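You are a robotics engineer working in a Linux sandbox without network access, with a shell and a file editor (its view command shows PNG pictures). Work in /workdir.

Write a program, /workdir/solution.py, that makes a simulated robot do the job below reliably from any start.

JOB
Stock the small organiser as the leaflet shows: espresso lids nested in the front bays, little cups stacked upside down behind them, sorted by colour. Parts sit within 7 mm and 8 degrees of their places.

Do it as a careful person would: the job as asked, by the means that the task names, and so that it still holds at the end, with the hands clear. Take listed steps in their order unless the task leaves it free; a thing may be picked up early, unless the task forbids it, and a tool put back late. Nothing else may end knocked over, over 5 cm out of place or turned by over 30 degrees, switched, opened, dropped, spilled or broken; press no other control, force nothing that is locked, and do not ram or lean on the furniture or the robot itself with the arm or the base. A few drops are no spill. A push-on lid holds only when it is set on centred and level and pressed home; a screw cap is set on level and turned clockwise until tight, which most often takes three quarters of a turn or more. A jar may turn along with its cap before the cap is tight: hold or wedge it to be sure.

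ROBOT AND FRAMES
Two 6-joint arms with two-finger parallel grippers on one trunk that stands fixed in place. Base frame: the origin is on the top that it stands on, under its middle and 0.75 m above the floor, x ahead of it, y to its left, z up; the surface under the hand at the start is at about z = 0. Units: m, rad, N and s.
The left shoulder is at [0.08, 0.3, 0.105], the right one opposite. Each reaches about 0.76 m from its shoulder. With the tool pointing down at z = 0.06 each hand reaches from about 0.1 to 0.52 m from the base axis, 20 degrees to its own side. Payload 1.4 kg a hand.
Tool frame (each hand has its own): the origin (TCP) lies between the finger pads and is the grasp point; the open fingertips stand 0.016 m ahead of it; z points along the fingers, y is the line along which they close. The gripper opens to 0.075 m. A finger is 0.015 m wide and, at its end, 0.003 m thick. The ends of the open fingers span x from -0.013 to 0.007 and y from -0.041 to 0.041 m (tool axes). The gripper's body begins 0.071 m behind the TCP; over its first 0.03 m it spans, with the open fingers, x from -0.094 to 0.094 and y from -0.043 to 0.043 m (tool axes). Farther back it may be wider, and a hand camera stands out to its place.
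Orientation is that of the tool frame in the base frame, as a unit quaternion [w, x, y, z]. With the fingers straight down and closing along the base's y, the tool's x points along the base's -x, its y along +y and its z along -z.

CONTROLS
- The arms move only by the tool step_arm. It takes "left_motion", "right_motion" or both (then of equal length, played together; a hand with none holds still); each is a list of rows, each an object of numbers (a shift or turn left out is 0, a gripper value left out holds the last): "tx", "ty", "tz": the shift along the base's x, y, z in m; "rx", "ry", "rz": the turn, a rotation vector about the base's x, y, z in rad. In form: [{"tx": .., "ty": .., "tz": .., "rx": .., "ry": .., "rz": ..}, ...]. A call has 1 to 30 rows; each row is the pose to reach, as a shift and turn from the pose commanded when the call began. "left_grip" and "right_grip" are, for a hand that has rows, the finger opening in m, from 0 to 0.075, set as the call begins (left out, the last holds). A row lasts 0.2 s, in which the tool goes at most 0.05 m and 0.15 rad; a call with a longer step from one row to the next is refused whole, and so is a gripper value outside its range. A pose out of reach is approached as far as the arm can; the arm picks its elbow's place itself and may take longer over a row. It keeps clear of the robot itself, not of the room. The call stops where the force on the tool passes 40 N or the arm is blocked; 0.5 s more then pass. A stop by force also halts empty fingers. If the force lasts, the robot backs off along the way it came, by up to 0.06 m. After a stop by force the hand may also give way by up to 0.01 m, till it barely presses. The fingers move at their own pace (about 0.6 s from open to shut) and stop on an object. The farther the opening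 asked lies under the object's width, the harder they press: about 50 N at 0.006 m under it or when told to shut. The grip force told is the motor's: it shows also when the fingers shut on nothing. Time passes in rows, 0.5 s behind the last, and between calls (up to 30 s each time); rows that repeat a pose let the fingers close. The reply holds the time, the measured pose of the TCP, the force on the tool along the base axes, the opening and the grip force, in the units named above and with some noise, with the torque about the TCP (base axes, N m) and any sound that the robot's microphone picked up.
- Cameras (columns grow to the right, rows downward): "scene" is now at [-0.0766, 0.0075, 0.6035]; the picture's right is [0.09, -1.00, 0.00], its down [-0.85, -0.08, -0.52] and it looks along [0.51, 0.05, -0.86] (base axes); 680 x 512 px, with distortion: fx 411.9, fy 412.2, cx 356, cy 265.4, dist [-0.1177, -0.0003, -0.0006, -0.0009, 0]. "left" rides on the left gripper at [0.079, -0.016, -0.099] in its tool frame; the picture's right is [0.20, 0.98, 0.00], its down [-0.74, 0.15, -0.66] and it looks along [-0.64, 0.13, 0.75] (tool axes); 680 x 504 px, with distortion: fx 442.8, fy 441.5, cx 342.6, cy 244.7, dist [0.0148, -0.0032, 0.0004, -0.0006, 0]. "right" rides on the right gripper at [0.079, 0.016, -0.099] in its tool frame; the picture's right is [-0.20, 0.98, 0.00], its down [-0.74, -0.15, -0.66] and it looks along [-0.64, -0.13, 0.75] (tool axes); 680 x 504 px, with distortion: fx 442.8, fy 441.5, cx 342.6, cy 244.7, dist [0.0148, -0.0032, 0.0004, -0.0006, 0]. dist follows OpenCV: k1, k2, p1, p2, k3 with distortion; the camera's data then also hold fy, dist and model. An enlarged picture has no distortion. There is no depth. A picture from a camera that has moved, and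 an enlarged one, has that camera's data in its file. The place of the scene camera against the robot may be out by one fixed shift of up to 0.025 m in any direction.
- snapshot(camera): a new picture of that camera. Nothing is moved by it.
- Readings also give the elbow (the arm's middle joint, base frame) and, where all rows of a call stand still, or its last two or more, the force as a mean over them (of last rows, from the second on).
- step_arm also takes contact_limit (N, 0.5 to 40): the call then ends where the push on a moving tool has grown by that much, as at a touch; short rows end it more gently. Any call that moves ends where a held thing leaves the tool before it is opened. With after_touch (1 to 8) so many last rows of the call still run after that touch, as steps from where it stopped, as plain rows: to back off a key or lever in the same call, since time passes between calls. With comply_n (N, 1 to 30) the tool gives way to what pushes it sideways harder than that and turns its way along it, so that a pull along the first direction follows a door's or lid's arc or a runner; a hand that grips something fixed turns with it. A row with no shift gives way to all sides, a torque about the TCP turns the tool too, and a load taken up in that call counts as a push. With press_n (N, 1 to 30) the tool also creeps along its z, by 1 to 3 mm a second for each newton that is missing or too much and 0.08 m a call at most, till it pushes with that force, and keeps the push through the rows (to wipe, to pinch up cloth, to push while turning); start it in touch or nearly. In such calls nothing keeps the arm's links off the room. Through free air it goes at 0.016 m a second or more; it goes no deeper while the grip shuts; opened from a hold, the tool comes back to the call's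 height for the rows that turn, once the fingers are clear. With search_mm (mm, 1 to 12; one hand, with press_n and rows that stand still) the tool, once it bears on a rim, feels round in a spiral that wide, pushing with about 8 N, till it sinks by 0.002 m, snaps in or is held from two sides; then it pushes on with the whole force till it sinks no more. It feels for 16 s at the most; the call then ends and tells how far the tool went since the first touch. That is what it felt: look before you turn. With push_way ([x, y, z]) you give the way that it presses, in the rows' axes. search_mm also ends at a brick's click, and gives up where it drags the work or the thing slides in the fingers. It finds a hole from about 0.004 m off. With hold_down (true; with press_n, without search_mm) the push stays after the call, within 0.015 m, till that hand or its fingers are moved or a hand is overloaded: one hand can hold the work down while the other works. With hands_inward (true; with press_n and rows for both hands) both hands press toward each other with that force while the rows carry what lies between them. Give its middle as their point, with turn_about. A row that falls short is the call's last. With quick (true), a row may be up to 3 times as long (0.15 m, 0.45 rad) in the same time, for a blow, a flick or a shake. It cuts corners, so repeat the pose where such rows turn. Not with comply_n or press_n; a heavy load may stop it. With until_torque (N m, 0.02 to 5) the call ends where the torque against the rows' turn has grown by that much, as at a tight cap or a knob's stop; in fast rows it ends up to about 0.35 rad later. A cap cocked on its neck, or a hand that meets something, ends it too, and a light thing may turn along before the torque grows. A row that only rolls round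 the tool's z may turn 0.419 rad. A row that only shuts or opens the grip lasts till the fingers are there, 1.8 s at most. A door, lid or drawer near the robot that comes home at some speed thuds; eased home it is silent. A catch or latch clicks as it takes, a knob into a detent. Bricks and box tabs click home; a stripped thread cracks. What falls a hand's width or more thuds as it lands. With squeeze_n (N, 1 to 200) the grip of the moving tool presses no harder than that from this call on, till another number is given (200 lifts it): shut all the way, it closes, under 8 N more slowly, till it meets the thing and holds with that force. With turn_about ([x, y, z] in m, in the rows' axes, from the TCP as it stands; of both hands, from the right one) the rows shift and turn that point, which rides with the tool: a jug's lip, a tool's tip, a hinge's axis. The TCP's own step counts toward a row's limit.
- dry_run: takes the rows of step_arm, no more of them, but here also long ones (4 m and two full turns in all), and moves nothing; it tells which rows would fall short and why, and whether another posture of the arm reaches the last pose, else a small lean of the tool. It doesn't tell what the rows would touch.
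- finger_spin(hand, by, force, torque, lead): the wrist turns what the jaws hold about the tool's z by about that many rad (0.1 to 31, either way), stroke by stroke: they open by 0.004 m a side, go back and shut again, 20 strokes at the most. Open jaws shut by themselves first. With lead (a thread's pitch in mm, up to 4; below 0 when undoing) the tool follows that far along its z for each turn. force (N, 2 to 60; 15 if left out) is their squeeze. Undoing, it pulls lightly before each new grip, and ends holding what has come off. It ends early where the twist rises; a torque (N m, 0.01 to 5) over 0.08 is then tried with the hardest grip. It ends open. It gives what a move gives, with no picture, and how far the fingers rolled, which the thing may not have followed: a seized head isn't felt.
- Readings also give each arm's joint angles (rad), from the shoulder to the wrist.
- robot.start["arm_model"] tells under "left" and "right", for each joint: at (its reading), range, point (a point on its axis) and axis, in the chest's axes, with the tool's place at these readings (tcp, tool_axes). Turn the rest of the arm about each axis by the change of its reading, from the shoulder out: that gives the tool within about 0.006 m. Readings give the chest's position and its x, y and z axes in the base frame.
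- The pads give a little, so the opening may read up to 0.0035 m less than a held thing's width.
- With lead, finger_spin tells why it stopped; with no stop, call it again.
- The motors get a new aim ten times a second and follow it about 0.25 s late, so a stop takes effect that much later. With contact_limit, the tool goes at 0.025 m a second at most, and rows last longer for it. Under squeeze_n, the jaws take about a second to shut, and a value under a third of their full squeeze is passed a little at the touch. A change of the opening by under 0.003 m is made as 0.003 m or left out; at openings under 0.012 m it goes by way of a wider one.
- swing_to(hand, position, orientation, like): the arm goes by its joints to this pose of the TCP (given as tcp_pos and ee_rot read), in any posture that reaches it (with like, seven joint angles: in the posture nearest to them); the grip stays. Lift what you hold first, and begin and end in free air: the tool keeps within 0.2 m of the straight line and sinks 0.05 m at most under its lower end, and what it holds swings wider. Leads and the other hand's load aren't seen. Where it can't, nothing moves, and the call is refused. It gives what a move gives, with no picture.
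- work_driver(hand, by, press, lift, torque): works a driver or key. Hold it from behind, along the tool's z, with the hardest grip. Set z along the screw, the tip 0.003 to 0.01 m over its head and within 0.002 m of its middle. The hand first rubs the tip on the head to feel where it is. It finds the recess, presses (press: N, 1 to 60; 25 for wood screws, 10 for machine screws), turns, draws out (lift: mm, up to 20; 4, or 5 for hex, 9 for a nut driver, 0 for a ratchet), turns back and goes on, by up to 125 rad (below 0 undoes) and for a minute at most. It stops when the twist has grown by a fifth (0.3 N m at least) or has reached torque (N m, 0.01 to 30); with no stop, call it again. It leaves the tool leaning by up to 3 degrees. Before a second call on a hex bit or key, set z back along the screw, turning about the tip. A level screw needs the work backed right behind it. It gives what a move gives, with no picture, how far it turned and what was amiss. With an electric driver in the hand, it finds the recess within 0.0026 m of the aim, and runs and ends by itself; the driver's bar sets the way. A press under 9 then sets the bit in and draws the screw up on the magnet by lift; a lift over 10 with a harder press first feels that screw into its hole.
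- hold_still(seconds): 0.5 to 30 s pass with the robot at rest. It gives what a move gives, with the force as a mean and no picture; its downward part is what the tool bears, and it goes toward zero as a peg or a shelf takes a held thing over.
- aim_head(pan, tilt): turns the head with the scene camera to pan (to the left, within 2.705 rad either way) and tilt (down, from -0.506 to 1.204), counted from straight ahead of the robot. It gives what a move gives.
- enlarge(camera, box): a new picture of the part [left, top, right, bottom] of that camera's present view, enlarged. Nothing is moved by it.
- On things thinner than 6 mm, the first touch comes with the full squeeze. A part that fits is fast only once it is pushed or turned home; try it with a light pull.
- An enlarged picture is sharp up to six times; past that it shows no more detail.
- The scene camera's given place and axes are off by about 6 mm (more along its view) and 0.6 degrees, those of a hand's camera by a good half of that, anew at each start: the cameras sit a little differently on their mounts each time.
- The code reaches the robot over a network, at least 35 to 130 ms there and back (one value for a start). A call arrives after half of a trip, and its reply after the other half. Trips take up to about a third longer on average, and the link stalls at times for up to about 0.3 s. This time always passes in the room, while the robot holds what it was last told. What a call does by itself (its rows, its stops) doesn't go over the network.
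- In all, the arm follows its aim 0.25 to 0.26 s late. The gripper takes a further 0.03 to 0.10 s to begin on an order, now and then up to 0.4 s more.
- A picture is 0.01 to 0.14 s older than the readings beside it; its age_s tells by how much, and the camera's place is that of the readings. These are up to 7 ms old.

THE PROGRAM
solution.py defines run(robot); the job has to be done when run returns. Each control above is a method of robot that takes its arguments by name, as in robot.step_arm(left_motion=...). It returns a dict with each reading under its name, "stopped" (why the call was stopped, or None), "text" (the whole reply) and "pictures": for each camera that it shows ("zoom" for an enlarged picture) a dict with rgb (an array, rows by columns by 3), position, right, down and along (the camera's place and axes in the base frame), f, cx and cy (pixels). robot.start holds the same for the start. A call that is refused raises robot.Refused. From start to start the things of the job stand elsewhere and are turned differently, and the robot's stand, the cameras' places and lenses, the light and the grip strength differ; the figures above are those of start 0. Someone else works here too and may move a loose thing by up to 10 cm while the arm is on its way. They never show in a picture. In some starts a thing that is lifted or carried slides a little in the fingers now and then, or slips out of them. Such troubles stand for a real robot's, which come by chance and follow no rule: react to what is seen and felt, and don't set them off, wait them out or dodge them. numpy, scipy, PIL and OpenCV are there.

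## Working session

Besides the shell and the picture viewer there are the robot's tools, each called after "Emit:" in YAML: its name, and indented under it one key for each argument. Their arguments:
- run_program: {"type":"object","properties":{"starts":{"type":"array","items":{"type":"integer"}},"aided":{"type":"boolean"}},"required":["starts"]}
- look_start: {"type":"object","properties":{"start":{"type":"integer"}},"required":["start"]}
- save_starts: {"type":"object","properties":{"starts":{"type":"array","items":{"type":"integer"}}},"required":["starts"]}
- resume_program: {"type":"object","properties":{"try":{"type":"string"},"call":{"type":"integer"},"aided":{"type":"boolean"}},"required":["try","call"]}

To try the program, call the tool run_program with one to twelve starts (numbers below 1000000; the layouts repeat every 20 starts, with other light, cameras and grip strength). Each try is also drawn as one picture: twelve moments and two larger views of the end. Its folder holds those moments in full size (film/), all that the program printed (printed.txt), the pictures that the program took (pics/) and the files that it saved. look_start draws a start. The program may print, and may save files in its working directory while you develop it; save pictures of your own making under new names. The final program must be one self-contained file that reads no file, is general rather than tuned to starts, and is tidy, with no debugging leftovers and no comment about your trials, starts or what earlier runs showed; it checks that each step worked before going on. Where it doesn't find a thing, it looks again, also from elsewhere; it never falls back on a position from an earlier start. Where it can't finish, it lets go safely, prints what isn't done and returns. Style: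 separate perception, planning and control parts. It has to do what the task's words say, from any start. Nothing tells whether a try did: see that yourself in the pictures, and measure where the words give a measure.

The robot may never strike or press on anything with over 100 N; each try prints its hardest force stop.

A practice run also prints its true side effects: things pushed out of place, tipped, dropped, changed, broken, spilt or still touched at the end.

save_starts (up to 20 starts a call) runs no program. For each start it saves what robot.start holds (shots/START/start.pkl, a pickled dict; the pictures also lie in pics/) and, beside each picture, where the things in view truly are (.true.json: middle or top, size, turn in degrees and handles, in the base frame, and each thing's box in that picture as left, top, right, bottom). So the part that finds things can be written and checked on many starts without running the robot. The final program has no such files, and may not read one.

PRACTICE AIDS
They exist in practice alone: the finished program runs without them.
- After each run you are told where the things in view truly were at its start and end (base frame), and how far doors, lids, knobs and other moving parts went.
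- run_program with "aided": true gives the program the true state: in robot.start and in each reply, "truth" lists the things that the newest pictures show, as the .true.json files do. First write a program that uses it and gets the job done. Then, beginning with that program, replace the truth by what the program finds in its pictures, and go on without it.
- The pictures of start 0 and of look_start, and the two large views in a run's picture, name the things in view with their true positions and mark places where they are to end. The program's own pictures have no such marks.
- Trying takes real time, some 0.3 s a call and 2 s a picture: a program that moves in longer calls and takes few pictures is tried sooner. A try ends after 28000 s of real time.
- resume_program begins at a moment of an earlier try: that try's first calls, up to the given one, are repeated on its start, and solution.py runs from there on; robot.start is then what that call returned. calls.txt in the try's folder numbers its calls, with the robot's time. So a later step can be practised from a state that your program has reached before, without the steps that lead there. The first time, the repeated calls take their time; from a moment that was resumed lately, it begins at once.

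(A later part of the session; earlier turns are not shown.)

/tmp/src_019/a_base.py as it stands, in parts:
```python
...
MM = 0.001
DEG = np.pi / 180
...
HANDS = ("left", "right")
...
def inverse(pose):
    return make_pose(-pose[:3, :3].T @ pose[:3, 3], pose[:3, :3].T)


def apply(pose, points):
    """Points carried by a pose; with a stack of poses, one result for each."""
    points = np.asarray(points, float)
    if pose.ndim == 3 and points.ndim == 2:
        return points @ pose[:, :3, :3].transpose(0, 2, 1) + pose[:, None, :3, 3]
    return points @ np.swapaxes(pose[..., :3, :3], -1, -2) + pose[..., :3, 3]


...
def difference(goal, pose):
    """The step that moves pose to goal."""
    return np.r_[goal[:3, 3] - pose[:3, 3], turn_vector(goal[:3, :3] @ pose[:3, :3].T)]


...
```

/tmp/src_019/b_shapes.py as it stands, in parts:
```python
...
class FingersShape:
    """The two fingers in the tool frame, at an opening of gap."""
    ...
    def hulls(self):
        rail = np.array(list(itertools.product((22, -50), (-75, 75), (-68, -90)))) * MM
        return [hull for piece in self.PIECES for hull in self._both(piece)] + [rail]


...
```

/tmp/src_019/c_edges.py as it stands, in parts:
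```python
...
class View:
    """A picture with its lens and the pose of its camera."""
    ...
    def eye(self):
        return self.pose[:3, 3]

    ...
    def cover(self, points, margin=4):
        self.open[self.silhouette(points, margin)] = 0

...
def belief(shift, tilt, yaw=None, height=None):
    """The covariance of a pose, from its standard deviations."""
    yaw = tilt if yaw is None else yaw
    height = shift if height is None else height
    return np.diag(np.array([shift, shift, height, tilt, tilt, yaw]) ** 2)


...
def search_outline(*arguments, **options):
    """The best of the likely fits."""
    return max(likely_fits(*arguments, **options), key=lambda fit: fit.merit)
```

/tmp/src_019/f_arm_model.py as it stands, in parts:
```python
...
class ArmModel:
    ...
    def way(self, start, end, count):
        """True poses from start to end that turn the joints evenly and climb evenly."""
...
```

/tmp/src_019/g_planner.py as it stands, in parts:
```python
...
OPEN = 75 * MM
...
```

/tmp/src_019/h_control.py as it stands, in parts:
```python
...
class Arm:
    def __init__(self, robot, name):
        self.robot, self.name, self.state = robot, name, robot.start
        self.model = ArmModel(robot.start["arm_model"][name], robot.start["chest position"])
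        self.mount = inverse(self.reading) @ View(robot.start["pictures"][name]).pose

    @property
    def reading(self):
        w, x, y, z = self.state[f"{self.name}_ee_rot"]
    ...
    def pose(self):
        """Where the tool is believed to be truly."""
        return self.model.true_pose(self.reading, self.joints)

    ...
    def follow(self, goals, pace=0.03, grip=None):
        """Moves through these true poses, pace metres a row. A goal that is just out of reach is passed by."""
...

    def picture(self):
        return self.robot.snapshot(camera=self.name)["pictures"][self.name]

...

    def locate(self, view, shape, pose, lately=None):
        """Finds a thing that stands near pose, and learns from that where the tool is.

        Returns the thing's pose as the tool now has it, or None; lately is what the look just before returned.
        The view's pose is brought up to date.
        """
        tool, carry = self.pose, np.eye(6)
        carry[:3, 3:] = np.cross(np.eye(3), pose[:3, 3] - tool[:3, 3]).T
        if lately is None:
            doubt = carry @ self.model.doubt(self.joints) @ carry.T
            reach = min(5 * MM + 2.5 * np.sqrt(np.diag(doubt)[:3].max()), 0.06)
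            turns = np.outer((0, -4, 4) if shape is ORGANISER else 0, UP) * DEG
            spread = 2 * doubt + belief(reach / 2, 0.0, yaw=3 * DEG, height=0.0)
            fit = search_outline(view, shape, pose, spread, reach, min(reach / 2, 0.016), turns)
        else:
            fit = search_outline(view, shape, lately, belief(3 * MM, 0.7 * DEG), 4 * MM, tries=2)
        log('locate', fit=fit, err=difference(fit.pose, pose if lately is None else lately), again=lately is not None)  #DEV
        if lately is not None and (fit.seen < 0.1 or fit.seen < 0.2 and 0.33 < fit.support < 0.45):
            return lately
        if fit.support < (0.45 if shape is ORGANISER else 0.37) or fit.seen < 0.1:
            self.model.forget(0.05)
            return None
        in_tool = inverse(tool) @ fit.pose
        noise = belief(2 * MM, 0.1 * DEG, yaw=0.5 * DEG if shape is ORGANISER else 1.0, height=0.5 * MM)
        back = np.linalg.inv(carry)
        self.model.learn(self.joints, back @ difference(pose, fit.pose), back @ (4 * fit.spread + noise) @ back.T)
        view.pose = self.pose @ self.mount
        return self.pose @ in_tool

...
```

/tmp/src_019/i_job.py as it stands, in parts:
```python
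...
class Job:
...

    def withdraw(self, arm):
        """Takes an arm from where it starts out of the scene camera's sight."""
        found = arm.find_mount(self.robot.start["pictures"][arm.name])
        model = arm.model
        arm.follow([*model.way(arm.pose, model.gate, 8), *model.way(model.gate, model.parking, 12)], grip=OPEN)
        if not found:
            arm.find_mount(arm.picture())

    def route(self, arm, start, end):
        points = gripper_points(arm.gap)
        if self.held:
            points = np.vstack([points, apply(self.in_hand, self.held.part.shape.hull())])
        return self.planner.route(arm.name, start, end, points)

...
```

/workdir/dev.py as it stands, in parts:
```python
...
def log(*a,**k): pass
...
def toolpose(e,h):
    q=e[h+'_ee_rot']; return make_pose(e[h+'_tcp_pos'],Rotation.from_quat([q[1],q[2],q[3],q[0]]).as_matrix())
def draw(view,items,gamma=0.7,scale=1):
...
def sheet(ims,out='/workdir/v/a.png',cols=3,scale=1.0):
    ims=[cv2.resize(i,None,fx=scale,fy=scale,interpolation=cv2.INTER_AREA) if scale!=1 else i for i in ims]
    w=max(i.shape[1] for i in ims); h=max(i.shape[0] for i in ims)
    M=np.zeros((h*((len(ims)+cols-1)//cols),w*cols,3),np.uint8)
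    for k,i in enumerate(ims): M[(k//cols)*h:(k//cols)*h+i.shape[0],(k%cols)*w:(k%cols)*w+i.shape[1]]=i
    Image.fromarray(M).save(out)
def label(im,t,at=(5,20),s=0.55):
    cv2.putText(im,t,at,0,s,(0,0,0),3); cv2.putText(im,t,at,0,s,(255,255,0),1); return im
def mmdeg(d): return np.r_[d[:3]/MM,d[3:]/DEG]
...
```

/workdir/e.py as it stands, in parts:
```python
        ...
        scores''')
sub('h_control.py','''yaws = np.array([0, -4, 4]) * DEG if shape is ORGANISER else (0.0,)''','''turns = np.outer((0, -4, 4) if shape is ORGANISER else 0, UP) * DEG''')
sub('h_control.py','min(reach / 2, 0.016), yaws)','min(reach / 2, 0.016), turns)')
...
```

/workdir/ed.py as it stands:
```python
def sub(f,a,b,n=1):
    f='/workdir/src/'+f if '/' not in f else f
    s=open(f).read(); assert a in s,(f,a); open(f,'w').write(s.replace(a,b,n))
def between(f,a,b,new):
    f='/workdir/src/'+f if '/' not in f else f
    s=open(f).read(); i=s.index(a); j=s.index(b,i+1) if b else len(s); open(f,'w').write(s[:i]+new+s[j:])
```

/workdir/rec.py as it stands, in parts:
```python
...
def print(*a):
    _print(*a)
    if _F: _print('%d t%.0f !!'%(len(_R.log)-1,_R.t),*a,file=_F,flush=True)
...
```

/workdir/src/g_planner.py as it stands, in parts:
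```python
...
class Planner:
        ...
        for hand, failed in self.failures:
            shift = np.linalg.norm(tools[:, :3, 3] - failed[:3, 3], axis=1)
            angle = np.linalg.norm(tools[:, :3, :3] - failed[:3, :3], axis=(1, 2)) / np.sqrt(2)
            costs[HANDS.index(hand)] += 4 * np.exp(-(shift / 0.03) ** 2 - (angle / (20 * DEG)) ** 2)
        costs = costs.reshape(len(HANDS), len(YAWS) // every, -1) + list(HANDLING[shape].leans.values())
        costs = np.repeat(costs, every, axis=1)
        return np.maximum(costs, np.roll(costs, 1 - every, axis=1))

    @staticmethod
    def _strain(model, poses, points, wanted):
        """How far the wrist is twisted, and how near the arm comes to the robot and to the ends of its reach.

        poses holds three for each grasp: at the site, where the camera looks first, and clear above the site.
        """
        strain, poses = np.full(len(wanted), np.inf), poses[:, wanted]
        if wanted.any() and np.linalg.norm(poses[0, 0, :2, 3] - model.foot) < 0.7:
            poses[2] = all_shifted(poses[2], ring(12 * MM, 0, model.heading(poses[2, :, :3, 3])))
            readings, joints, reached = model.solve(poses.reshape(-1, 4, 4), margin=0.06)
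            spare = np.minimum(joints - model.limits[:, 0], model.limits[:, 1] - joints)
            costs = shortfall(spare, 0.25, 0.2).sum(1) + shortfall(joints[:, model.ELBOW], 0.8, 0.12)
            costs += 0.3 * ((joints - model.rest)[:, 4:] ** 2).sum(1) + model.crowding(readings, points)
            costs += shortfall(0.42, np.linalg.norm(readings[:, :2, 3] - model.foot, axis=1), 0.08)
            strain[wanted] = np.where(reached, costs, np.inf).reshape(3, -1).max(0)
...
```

View /workdir/runs/019_start49/film.png

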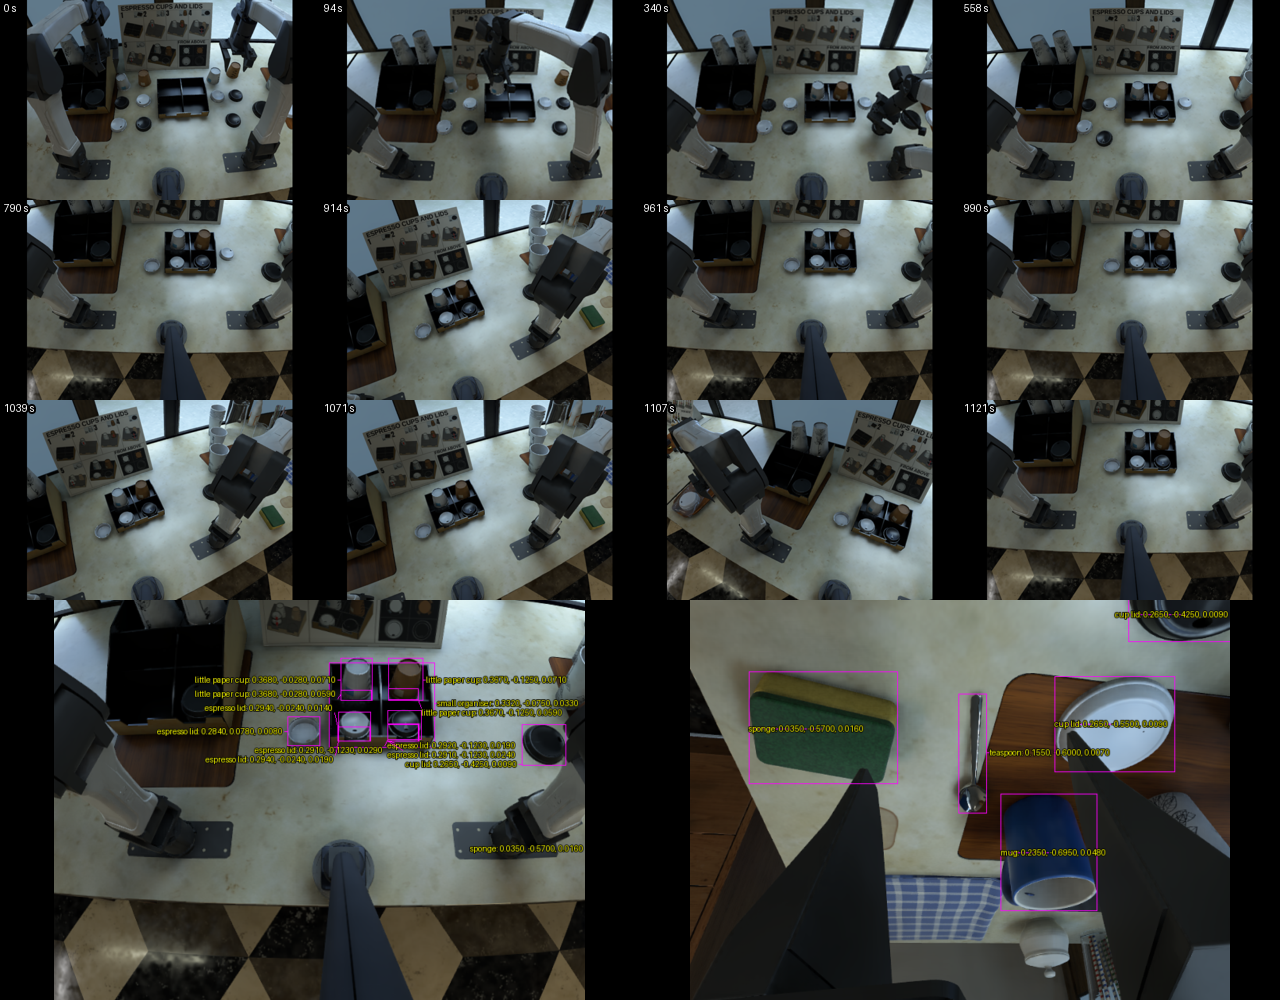

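```bash
cd /workdir; export OMP_NUM_THREADS=1; cat > t44.py <<'E'
from dev import *
import time
starts=[(f,pickle.load(open(f,'rb'))) for f in sorted(glob.glob('shots/*/start.pkl'))]
for f in sorted(glob.glob('runs/01[789]_*/log.pkl')):
    starts.append((f,pickle.load(open(f,'rb'))[0][2]))
ims=[]
for f,st in starts:
    o=[f[:22].ljust(22)]
    for h in HANDS:
        mount=inverse(toolpose(st,h))@View(st['pictures'][h]).pose
        v=View(st['pictures'][h],mount); sh=FingersShape(st[h+'_finger_gap'])
        a=search_outline(v,sh,np.eye(4),belief(3*MM,0.3*DEG),8*MM,4*MM)
        t=time.time()
        b=search_outline(v,sh,np.eye(4),belief(6*MM,0.3*DEG),20*MM,16*MM,tries=8)
        o.append('%.2f %s | %.2f %s'%(a.support,(a.pose[:3,3]/MM).round(1),b.support,mmdeg(difference(b.pose,np.eye(4))).round(1)))
        if b.support<0.62 or np.linalg.norm(a.pose[:3,3]-b.pose[:3,3])>1*MM: ims.append(label(draw(v,[(sh,a.pose),(sh,b.pose,(0,255,0))],0.5),f+h)); o.append('***')
    print(*o)
print(time.time()-t,len(ims))
sheet(ims[:6],cols=3,scale=0.7)
E
python t44.py | cut -c1-200
```

```text
shots/0/start.pkl      0.84 [-1.8 -1.2  4.1] | 0.84 [-1.9 -1.3  4.2 -0.  -0.   0.1] 0.82 [-3.1 -1.5  4.2] | 0.82 [-3.1 -1.5  4.2  0.3 -0.  -0.2]
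shots/1/start.pkl      0.74 [-0.3 -0.4  1.8] | 0.74 [-0.3 -0.4  1.9  0.1  0.  -0.1] 0.86 [ 0.9  1.8 -4. ] | 0.86 [ 1.   1.8 -4.  -0.1  0.   0. ]
shots/10/start.pkl     0.72 [ 2.8  0.2 -3. ] | 0.72 [ 2.8  0.2 -3.1  0.1 -0.   0. ] 0.86 [-2.5 -3.7  0.6] | 0.86 [-2.5 -3.7  0.6  0.4 -0.1 -0.3]
shots/11/start.pkl     0.86 [ 3.4 -0.1 -0.9] | 0.86 [ 3.4 -0.1 -0.9 -0.  -0.   0.1] 0.83 [-2.9  0.4  4. ] | 0.83 [-2.9  0.4  4.   0.1 -0.  -0.1]
shots/12/start.pkl     0.80 [ 3.4  1.1 -2. ] | 0.80 [ 3.4  1.1 -2.  -0.1  0.   0.2] 0.81 [-0.7 -1.1 -0. ] | 0.81 [-0.7 -1.1 -0.   0.4 -0.  -0.2]
shots/13/start.pkl     0.82 [-3.4  3.4  1.9] | 0.82 [-3.5  3.4  1.9 -0.4  0.   0.4] 0.85 [ 3.8  4.1 -1.9] | 0.86 [ 3.8  4.1 -1.9 -0.   0.1  0.1]
shots/14/start.pkl     0.81 [ 3.4  0.7 -1.4] | 0.81 [ 3.4  0.7 -1.4  0.1  0.1  0.1] 0.82 [3.6 0.9 0.3] | 0.82 [ 3.6  0.9  0.3  0.2 -0.  -0.1]
shots/15/start.pkl     0.77 [3.  0.4 1.6] | 0.77 [ 3.   0.4  1.6  0.2  0.1 -0. ] 0.84 [0.2 2.5 4.8] | 0.83 [ 0.2  2.5  4.8 -0.1 -0.   0.1]
shots/16/start.pkl     0.86 [ 5.4 -1.4 -1.8] | 0.86 [ 5.4 -1.4 -1.8 -0.1  0.   0.1] 0.82 [ 0.1 -2.9 -0.9] | 0.82 [ 0.1 -2.9 -0.9  0.2 -0.  -0.1]
shots/17/start.pkl     0.81 [ 1.3 -1.   0.8] | 0.81 [ 1.3 -1.   0.8 -0.1  0.   0.2] 0.80 [ 2.5  1.6 -2.8] | 0.81 [ 2.5  1.6 -2.8 -0.1  0.   0. ]
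shots/18/start.pkl     0.78 [ 0.5 -3.5  3.2] | 0.78 [ 0.5 -3.5  3.2 -0.   0.1  0.1] 0.87 [-1.9  0.5 -4.8] | 0.87 [-1.9  0.5 -4.9  0.3  0.1 -0.1]
shots/19/start.pkl     0.83 [ 6.9 -2.4 -0.9] | 0.83 [ 6.9 -2.4 -0.9  0.1 -0.   0. ] 0.81 [0.8 2.  2.2] | 0.81 [ 0.8  2.   2.2  0.4  0.  -0.3]
shots/2/start.pkl      0.83 [ 2.1  1.9 -0.3] | 0.83 [ 2.1  1.9 -0.3 -0.2  0.   0.2] 0.79 [-0.8 -4.   1.1] | 0.79 [-0.8 -4.   1.1  0.4 -0.  -0.2]
shots/3/start.pkl      0.81 [-1.1 -0.5 -0.6] | 0.81 [-1.1 -0.5 -0.6 -0.1 -0.1  0.2] 0.82 [ 4.2 -0.2 -1.9] | 0.82 [ 4.2 -0.2 -1.9  0.1  0.  -0.1]
shots/4/start.pkl      0.81 [ 2.1 -0.5  0.4] | 0.81 [ 2.1 -0.5  0.4 -0.1  0.1  0.2] 0.80 [ 3.7  2.7 -5.6] | 0.80 [ 3.7  2.7 -5.6  0.2  0.  -0.1]
shots/5/start.pkl      0.81 [-0.7  4.1  0.3] | 0.81 [-0.7  4.1  0.3 -0.1  0.1  0.2] 0.77 [-6.6 -2.2  0.3] | 0.78 [-6.6 -2.2  0.4  0.2 -0.  -0.2]
shots/6/start.pkl      0.79 [-3.8 -1.1  4.4] | 0.79 [-3.9 -1.1  4.5 -0.2  0.1  0.1] 0.64 [ 0.2 -0.7 -0.8] | 0.64 [ 0.2 -0.7 -0.8  0.5 -0.2 -0.2]
shots/7/start.pkl      0.72 [ 3.7 -1.8 -2.2] | 0.72 [ 3.7 -1.8 -2.2  0.2  0.  -0. ] 0.80 [ 0.5 -0.7  4.8] | 0.80 [ 0.5 -0.7  4.8  0.  -0.1 -0.1]
shots/8/start.pkl      0.73 [ 0.9  3.  -4.4] | 0.74 [ 0.9  3.  -4.4 -0.2 -0.   0. ] 0.88 [-2.  -2.6 -2.2] | 0.88 [-2.  -2.6 -2.2 -0.  -0.1  0. ]
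shots/9/start.pkl      0.79 [ 1.2 -1.6  4.7] | 0.79 [ 1.2 -1.6  4.7  0.1  0.   0. ] 0.85 [-5.5 -2.3 -0.4] | 0.85 [-5.5 -2.3 -0.4  0.2 -0.  -0.1]
runs/017_start42/log.p 0.82 [-6.7  3.8  0.8] | 0.82 [-6.7  3.8  0.8  0.  -0.   0. ] 0.79 [ 2.2 -3.2 -0.3] | 0.79 [ 2.2 -3.2 -0.3  0.5  0.  -0.3]
runs/017_start43/log.p 0.84 [ 2.9 -1.5  0.3] | 0.84 [ 2.9 -1.5  0.3 -0.2 -0.   0.2] 0.82 [-0.   1.6 -0.4] | 0.82 [-0.   1.6 -0.4  0.  -0.  -0.1]
runs/017_start44/log.p 0.84 [ 4.4  1.9 -2.2] | 0.84 [ 4.4  1.9 -2.3 -0.1  0.1  0.1] 0.77 [-0.2 -0.  -0.3] | 0.77 [-0.2 -0.  -0.3  0.5 -0.  -0.4]
runs/017_start45/log.p 0.83 [ 0.7 -1.8 -1.1] | 0.83 [ 0.7 -1.8 -1.1 -0.1  0.   0.1] 0.83 [-1.8  1.6  0.4] | 0.83 [-1.8  1.6  0.5 -0.1 -0.1 -0. ]
runs/017_start46/log.p 0.79 [3.2 2.5 3.1] | 0.79 [ 3.2  2.5  3.1 -0.4  0.2  0.2] 0.76 [ 0.2  3.7 -5.9] | 0.76 [ 0.3  3.7 -6.   0.3 -0.1 -0.1]
runs/017_start47/log.p 0.77 [ 5.7 -5.6 -1. ] | 0.77 [ 5.7 -5.6 -1.  -0.   0.1  0.2] 0.79 [-1.  -0.6  5.7] | 0.80 [-1.  -0.6  5.8  0.2  0.  -0.1]
runs/017_start48/log.p 0.74 [ 4.5 -0.1 -0.5] | 0.74 [ 4.5 -0.1 -0.6 -0.3  0.1  0.2] 0.88 [-1.2 -0.4  1.4] | 0.88 [-1.2 -0.4  1.4  0.  -0.1 -0. ]
runs/017_start50/log.p 0.73 [-1.1  2.2  2.9] | 0.73 [-1.1  2.3  2.9 -0.3  0.   0.2] 0.88 [-0.6 -1.4 -0.8] | 0.88 [-0.6 -1.4 -0.9  0.  -0.   0. ]
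runs/017_start51/log.p 0.83 [-1.2 -1.7  0.9] | 0.83 [-1.2 -1.7  0.9  0.4  0.1 -0. ] 0.78 [ 1.  -2.5  1.9] | 0.79 [ 1.  -2.5  2.  -0.   0.1  0. ]
runs/017_start52/log.p 0.81 [-1.8  2.4  3.1] | 0.81 [-1.8  2.4  3.1 -0.1  0.1  0.1] 0.81 [ 3.3 -0.8 -6.1] | 0.81 [ 3.3 -0.8 -6.2  0.  -0.1 -0.1]
runs/018_start63/log.p 0.83 [-2.4  0.4 -4.9] | 0.83 [-2.4  0.4 -5.  -0.1 -0.   0.2] 0.83 [-3.3 -0.5  0.1] | 0.83 [-3.3 -0.5  0.1  0.1 -0.  -0.1]
runs/018_start65/log.p 0.81 [-5.6  1.4  5.8] | 0.81 [-5.6  1.4  5.9  0.2  0.   0. ] 0.82 [1.7 4.1 0.6] | 0.82 [ 1.7  4.1  0.6  0.1  0.1 -0.1]
runs/018_start67/log.p 0.72 [-0.4 -4.   3. ] | 0.72 [-0.5 -4.   3.   0.4  0.2 -0.1] 0.78 [-0.9  0.8  2.2] | 0.78 [-0.9  0.8  2.2  0.2 -0.  -0.2]
runs/018_start68/log.p 0.71 [-4.1  5.  -3.4] | 0.71 [-4.1  5.  -3.4 -0.2 -0.1  0.1] 0.87 [-1.5 -3.1 -2.4] | 0.87 [-1.5 -3.1 -2.4 -0.  -0.1  0. ]
runs/019_start49/log.p 0.81 [ 4.3 -1.4 -5.6] | 0.81 [ 4.3 -1.4 -5.7 -0.1  0.1  0.2] 0.83 [ 2.8  2.8 -7.5] | 0.83 [ 2.8  2.8 -7.5  0.2  0.  -0.1]
runs/019_start53/log.p 0.84 [1.3 1.  4.2] | 0.84 [ 1.2  1.   4.3 -0.1  0.   0.1] 0.80 [ 3.7 -1.9 -7.6] | 0.80 [ 3.7 -1.9 -7.7  0.2 -0.1 -0.2]
runs/019_start54/log.p 0.81 [ 0.4  5.6 -1.7] | 0.81 [ 0.4  5.6 -1.7 -0.1 -0.   0.1] 0.82 [ 7.8  3.1 -5.3] | 0.82 [ 7.8  3.1 -5.3  0.2 -0.1 -0.2]
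runs/019_start55/log.p 0.77 [-3.3 -0.  -0.6] | 0.77 [-3.3 -0.  -0.6 -0.   0.   0.1] 0.80 [-2.6 -0.8  5.2] | 0.80 [-2.6 -0.8  5.2  0.3  0.1 -0.2]
runs/019_start56/log.p 0.84 [6.2 1.7 1. ] | 0.84 [6.2 1.7 1.  0.  0.1 0.1] 0.83 [-1.2 -0.6  2.5] | 0.83 [-1.2 -0.6  2.5  0.   0.  -0. ]
runs/019_start57/log.p 0.80 [-2.8 -0.2 -0.7] | 0.80 [-2.8 -0.2 -0.7  0.2 -0.   0. ] 0.83 [-2.9 -0.1 -2.3] | 0.83 [-2.9 -0.1 -2.3  0.2  0.  -0.1]
runs/019_start58/log.p 0.82 [3.  5.4 0.5] | 0.82 [ 3.   5.4  0.5 -0.2  0.   0.2] 0.82 [-3.2 -1.   1.4] | 0.82 [-3.2 -1.   1.4  0.1  0.  -0. ]
runs/019_start59/log.p 0.80 [2.2 0.7 0.8] | 0.80 [ 2.2  0.7  0.8 -0.   0.1  0.1] 0.81 [-3.6  0.4  0.6] | 0.81 [-3.6  0.4  0.6  0.1  0.  -0. ]
runs/019_start60/log.p 0.81 [ 4.7 -1.4 -5.3] | 0.81 [ 4.7 -1.4 -5.4  0.   0.   0.1] 0.82 [ 4.1  2.1 -5.2] | 0.82 [ 4.1  2.1 -5.2  0.1  0.1 -0.1]
runs/019_start61/log.p 0.26 [-0.9  1.2  1.7] | 0.75 [12.1 -3.9 -2.6 -0.1  0.2  0. ] *** 0.86 [ 3.3 -0.8  0.2] | 0.86 [ 3.3 -0.8  0.2  0.1  0.1 -0.1]
0.6583456993103027 1
```

```bash
cd /workdir; cat > e1.py <<'E'
from ed import *
sub('h_control.py','''        self.mount = inverse(self.reading) @ View(robot.start["pictures"][name]).pose
''','''        self.mount = inverse(self.reading) @ View(robot.start["pictures"][name]).pose
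        self.mount_measured = False
        self.measure_mount(robot.start["pictures"][name])
''')
between('h_control.py','    def picture(self):','    def locate(','''    def view(self):
        """A picture of the hand's camera from where it is now, with the fingers masked."""
        picture = self.robot.snapshot(camera=self.name)["pictures"][self.name]
        if not self.mount_measured:
            self.measure_mount(picture)
        view = View(picture, self.pose @ self.mount)
        for hull in FingersShape(self.gap).hulls():
            view.cover(apply(self.pose, hull))
        return view

    def measure_mount(self, picture):
        """Measures the camera's true place on the gripper from how it sees the fingers, if it can make them out."""
        fit = search_outline(View(picture, self.mount), FingersShape(self.gap), np.eye(4),
                             belief(6 * MM, 0.3 * DEG), 20 * MM, 16 * MM, tries=8)
        log('mount', fit=fit, err=difference(fit.pose, np.eye(4)))  #DEV
        if fit.support > 0.55:
            self.mount, self.mount_measured = inverse(fit.pose) @ self.mount, True

''')
between('i_job.py','    def withdraw(self, arm):','    def route(','''    @staticmethod
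    def withdraw(arm):
        """Takes an arm from where it starts out of the scene camera's sight."""
        model = arm.model
        arm.follow([*model.way(arm.pose, model.gate, 8), *model.way(model.gate, model.parking, 12)], grip=OPEN)

''')
E
python e1.py; grep -n "\.picture()\|find_mount\|view(" src/*.py | grep -v "def "; sed -n '/^6[2-9][0-9] /p' runs/019_start61/dev.txt | cut -c1-170 | head -40; grep -n "" runs/019_start61/calls.txt | sed -n '640,660p' | cut -c1-260
```

```text
src/e_survey.py:213:        return self._view(self.robot.snapshot(camera="scene")["pictures"]["scene"])
src/e_survey.py:221:        return self._view(self.robot.enlarge(camera="scene", box=box)["pictures"]["zoom"])
src/i_job.py:158:            self.sight_organiser(arm, arm.view())
src/i_job.py:175:        view = arm.view()
src/i_job.py:192:        view, part = arm.view(), self.held.part
src/i_job.py:204:        angle = arm.held_turn(arm.view(), self.held.part, self.in_hand)
620 t1026 grip [-1.9  0.8 -6.4  0.4  0.7 -0. ] gap 64.0/16.6 Fz 17.5
622 t1026 held s0.72 v0.93 [-7.   4.4  3.8  0.1 -0.8  0.1] gap 64.0/17.6 Fz -0.9 mark 0
624 t1030 held s0.81 v0.93 [-0.5 -0.1  0.2 -0.2 -0.2 -0.2] gap 64.0/17.5 Fz 1.0 mark 0
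624 t1030 locate s0.69 v0.33 [-4.8 -4.3 -0.8  0.2  0.3  0.2] {'again': False}
627 t1033 held s0.81 v0.92 [-0.  -0.   0.   0.1  0.  -0.2] gap 64.0/16.9 Fz 0.2 mark 0
627 t1033 locate s0.70 v0.24 [ 0.7  2.   0.1  0.   0.2 -0. ] {'again': True}
628 t1034 down [ -1.    1.2 -19.4  -0.1   0.1  -0.1] gap 64.0/17.3 Fz 1.0
629 t1035 down [ 0.  -0.2 -8.  -0.1  0.1  0. ] gap 64.0/17.4 Fz 0.3
630 t1036 down [-0.7 -0.2 -0.2 -0.2 -0.  -0.1] gap 64.0/17.0 Fz -0.3
631 t1036 turned gap 64.0/17.0 Fz -0.3 mark 0
632 t1037 open gap 69.0/0.0 Fz 0.4
637 t1046 insp s0.75 v1.00 [ 0.2  0.  -0.1 -0.  -0.  -0. ]
637 t1046 bay s0.79 v1.00 [ 0.2  0.1  0.5  0.3 -1.4 -0. ] mark 0 {'part': 'white lid at (0.244, 0.072)', 'anyhow': False}
637 t1046 bay s0.92 v1.00 [-0.3 -0.  -0.2 -0.1  0.4  0. ] mark 0 {'part': 'white cup at (0.323, 0.070)', 'anyhow': False}
637 t1046 top {'bay': 'white cups', 'dev': np.float64(0.04)}
637 t1046 bay s0.79 v1.00 [-2.   0.3 -0.1  0.2  1.9  0. ] mark 0 {'part': 'brown cup at (0.317, -0.028)', 'anyhow': False}
637 t1046 top {'bay': 'brown cups', 'dev': np.float64(0.02)}
637 t1046 bay s0.84 v1.00 [-0.5  0.2 -0.2 -0.1  2.3 -0. ] mark 1 {'part': 'black lid at (0.243, -0.027)', 'anyhow': False}
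637 t1046 top {'bay': 'black lids', 'dev': np.float64(0.12)}
637 t1046 judge {'dev': np.float64(0.29)}
637 t1046 survey org [282.6  24.2] -0.0 loose 1 all True 
637 t1046 MOVE white lid at (0.177, 0.291) left lean -30 yaw -32 -> 60 [130. 120.] cost 20.7
639 t1059 locate s0.60 v1.00 [-14.7   3.6  13.1   2.2   2.2  -0.2] {'again': False}
639 t1059 mark mark -1
642 t1062 locate s0.61 v1.00 [-0.5 -0.7  1.4  0.6  0.  -0. ] {'again': True}
642 t1062 mark mark 1
643 t1063 STOP gap 75.0/0.1 Fz 0.7 {'stop': None}
644 t1064 STOP gap 75.0/0.1 Fz 0.5 {'stop': None}
645 t1064 STOP gap 75.0/0.0 Fz -0.1 {'stop': None}
646 t1065 STOP gap 75.0/0.1 Fz -0.5 {'stop': None}
646 t1065 !! Trying again, because the left arm does not get to where it should.
651 t1074 insp s0.76 v1.00 [ 0.2  0.  -0.1 -0.  -0.  -0. ]
651 t1074 bay s0.92 v1.00 [-0.3 -0.  -0.2 -0.1  0.4  0. ] mark 0 {'part': 'white cup at (0.323, 0.070)', 'anyhow': False}
651 t1074 top {'bay': 'white cups', 'dev': np.float64(0.04)}
651 t1074 bay s0.78 v1.00 [-2.1  0.2 -0.1  0.1  2.   0. ] mark 0 {'part': 'brown cup at (0.317, -0.028)', 'anyhow': False}
651 t1074 top {'bay': 'brown cups', 'dev': np.float64(0.03)}
651 t1074 bay s0.85 v1.00 [-0.5  0.2 -0.2 -0.1  2.4 -0. ] mark 1 {'part': 'black lid at (0.243, -0.027)', 'anyhow': False}
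651 t1074 top {'bay': 'black lids', 'dev': np.float64(0.12)}
651 t1074 bay s0.79 v1.00 [ 0.1  0.   0.4  0.3 -1.3 -0. ] mark 0 {'part': 'white lid at (0.244, 0.072)', 'anyhow': False}
651 t1074 top {'bay': 'white lids', 'dev': np.float64(0.07)}
640:640 1060.7 s step_arm
641:641 1061.5 s step_arm
642:642 1061.5 s snapshot
643:643 1062.8 s step_arm
644:644 1063.6 s step_arm
645:645 1064.4 s step_arm
646:646 1065.1 s step_arm
647:647 1065.9 s step_arm
648:648 1072.5 s step_arm
649:649 1073.5 s step_arm
650:650 1073.5 s snapshot
651:651 1073.7 s enlarge
652:652 1085.7 s step_arm
653:653 1085.7 s snapshot
654:654 1086.8 s step_arm
655:655 1087.6 s step_arm
656:656 1087.7 s snapshot
657:657 1088.8 s step_arm
658:658 1089.8 s step_arm
659:659 1090.5 s step_arm
660:660 1091.3 s step_arm
```

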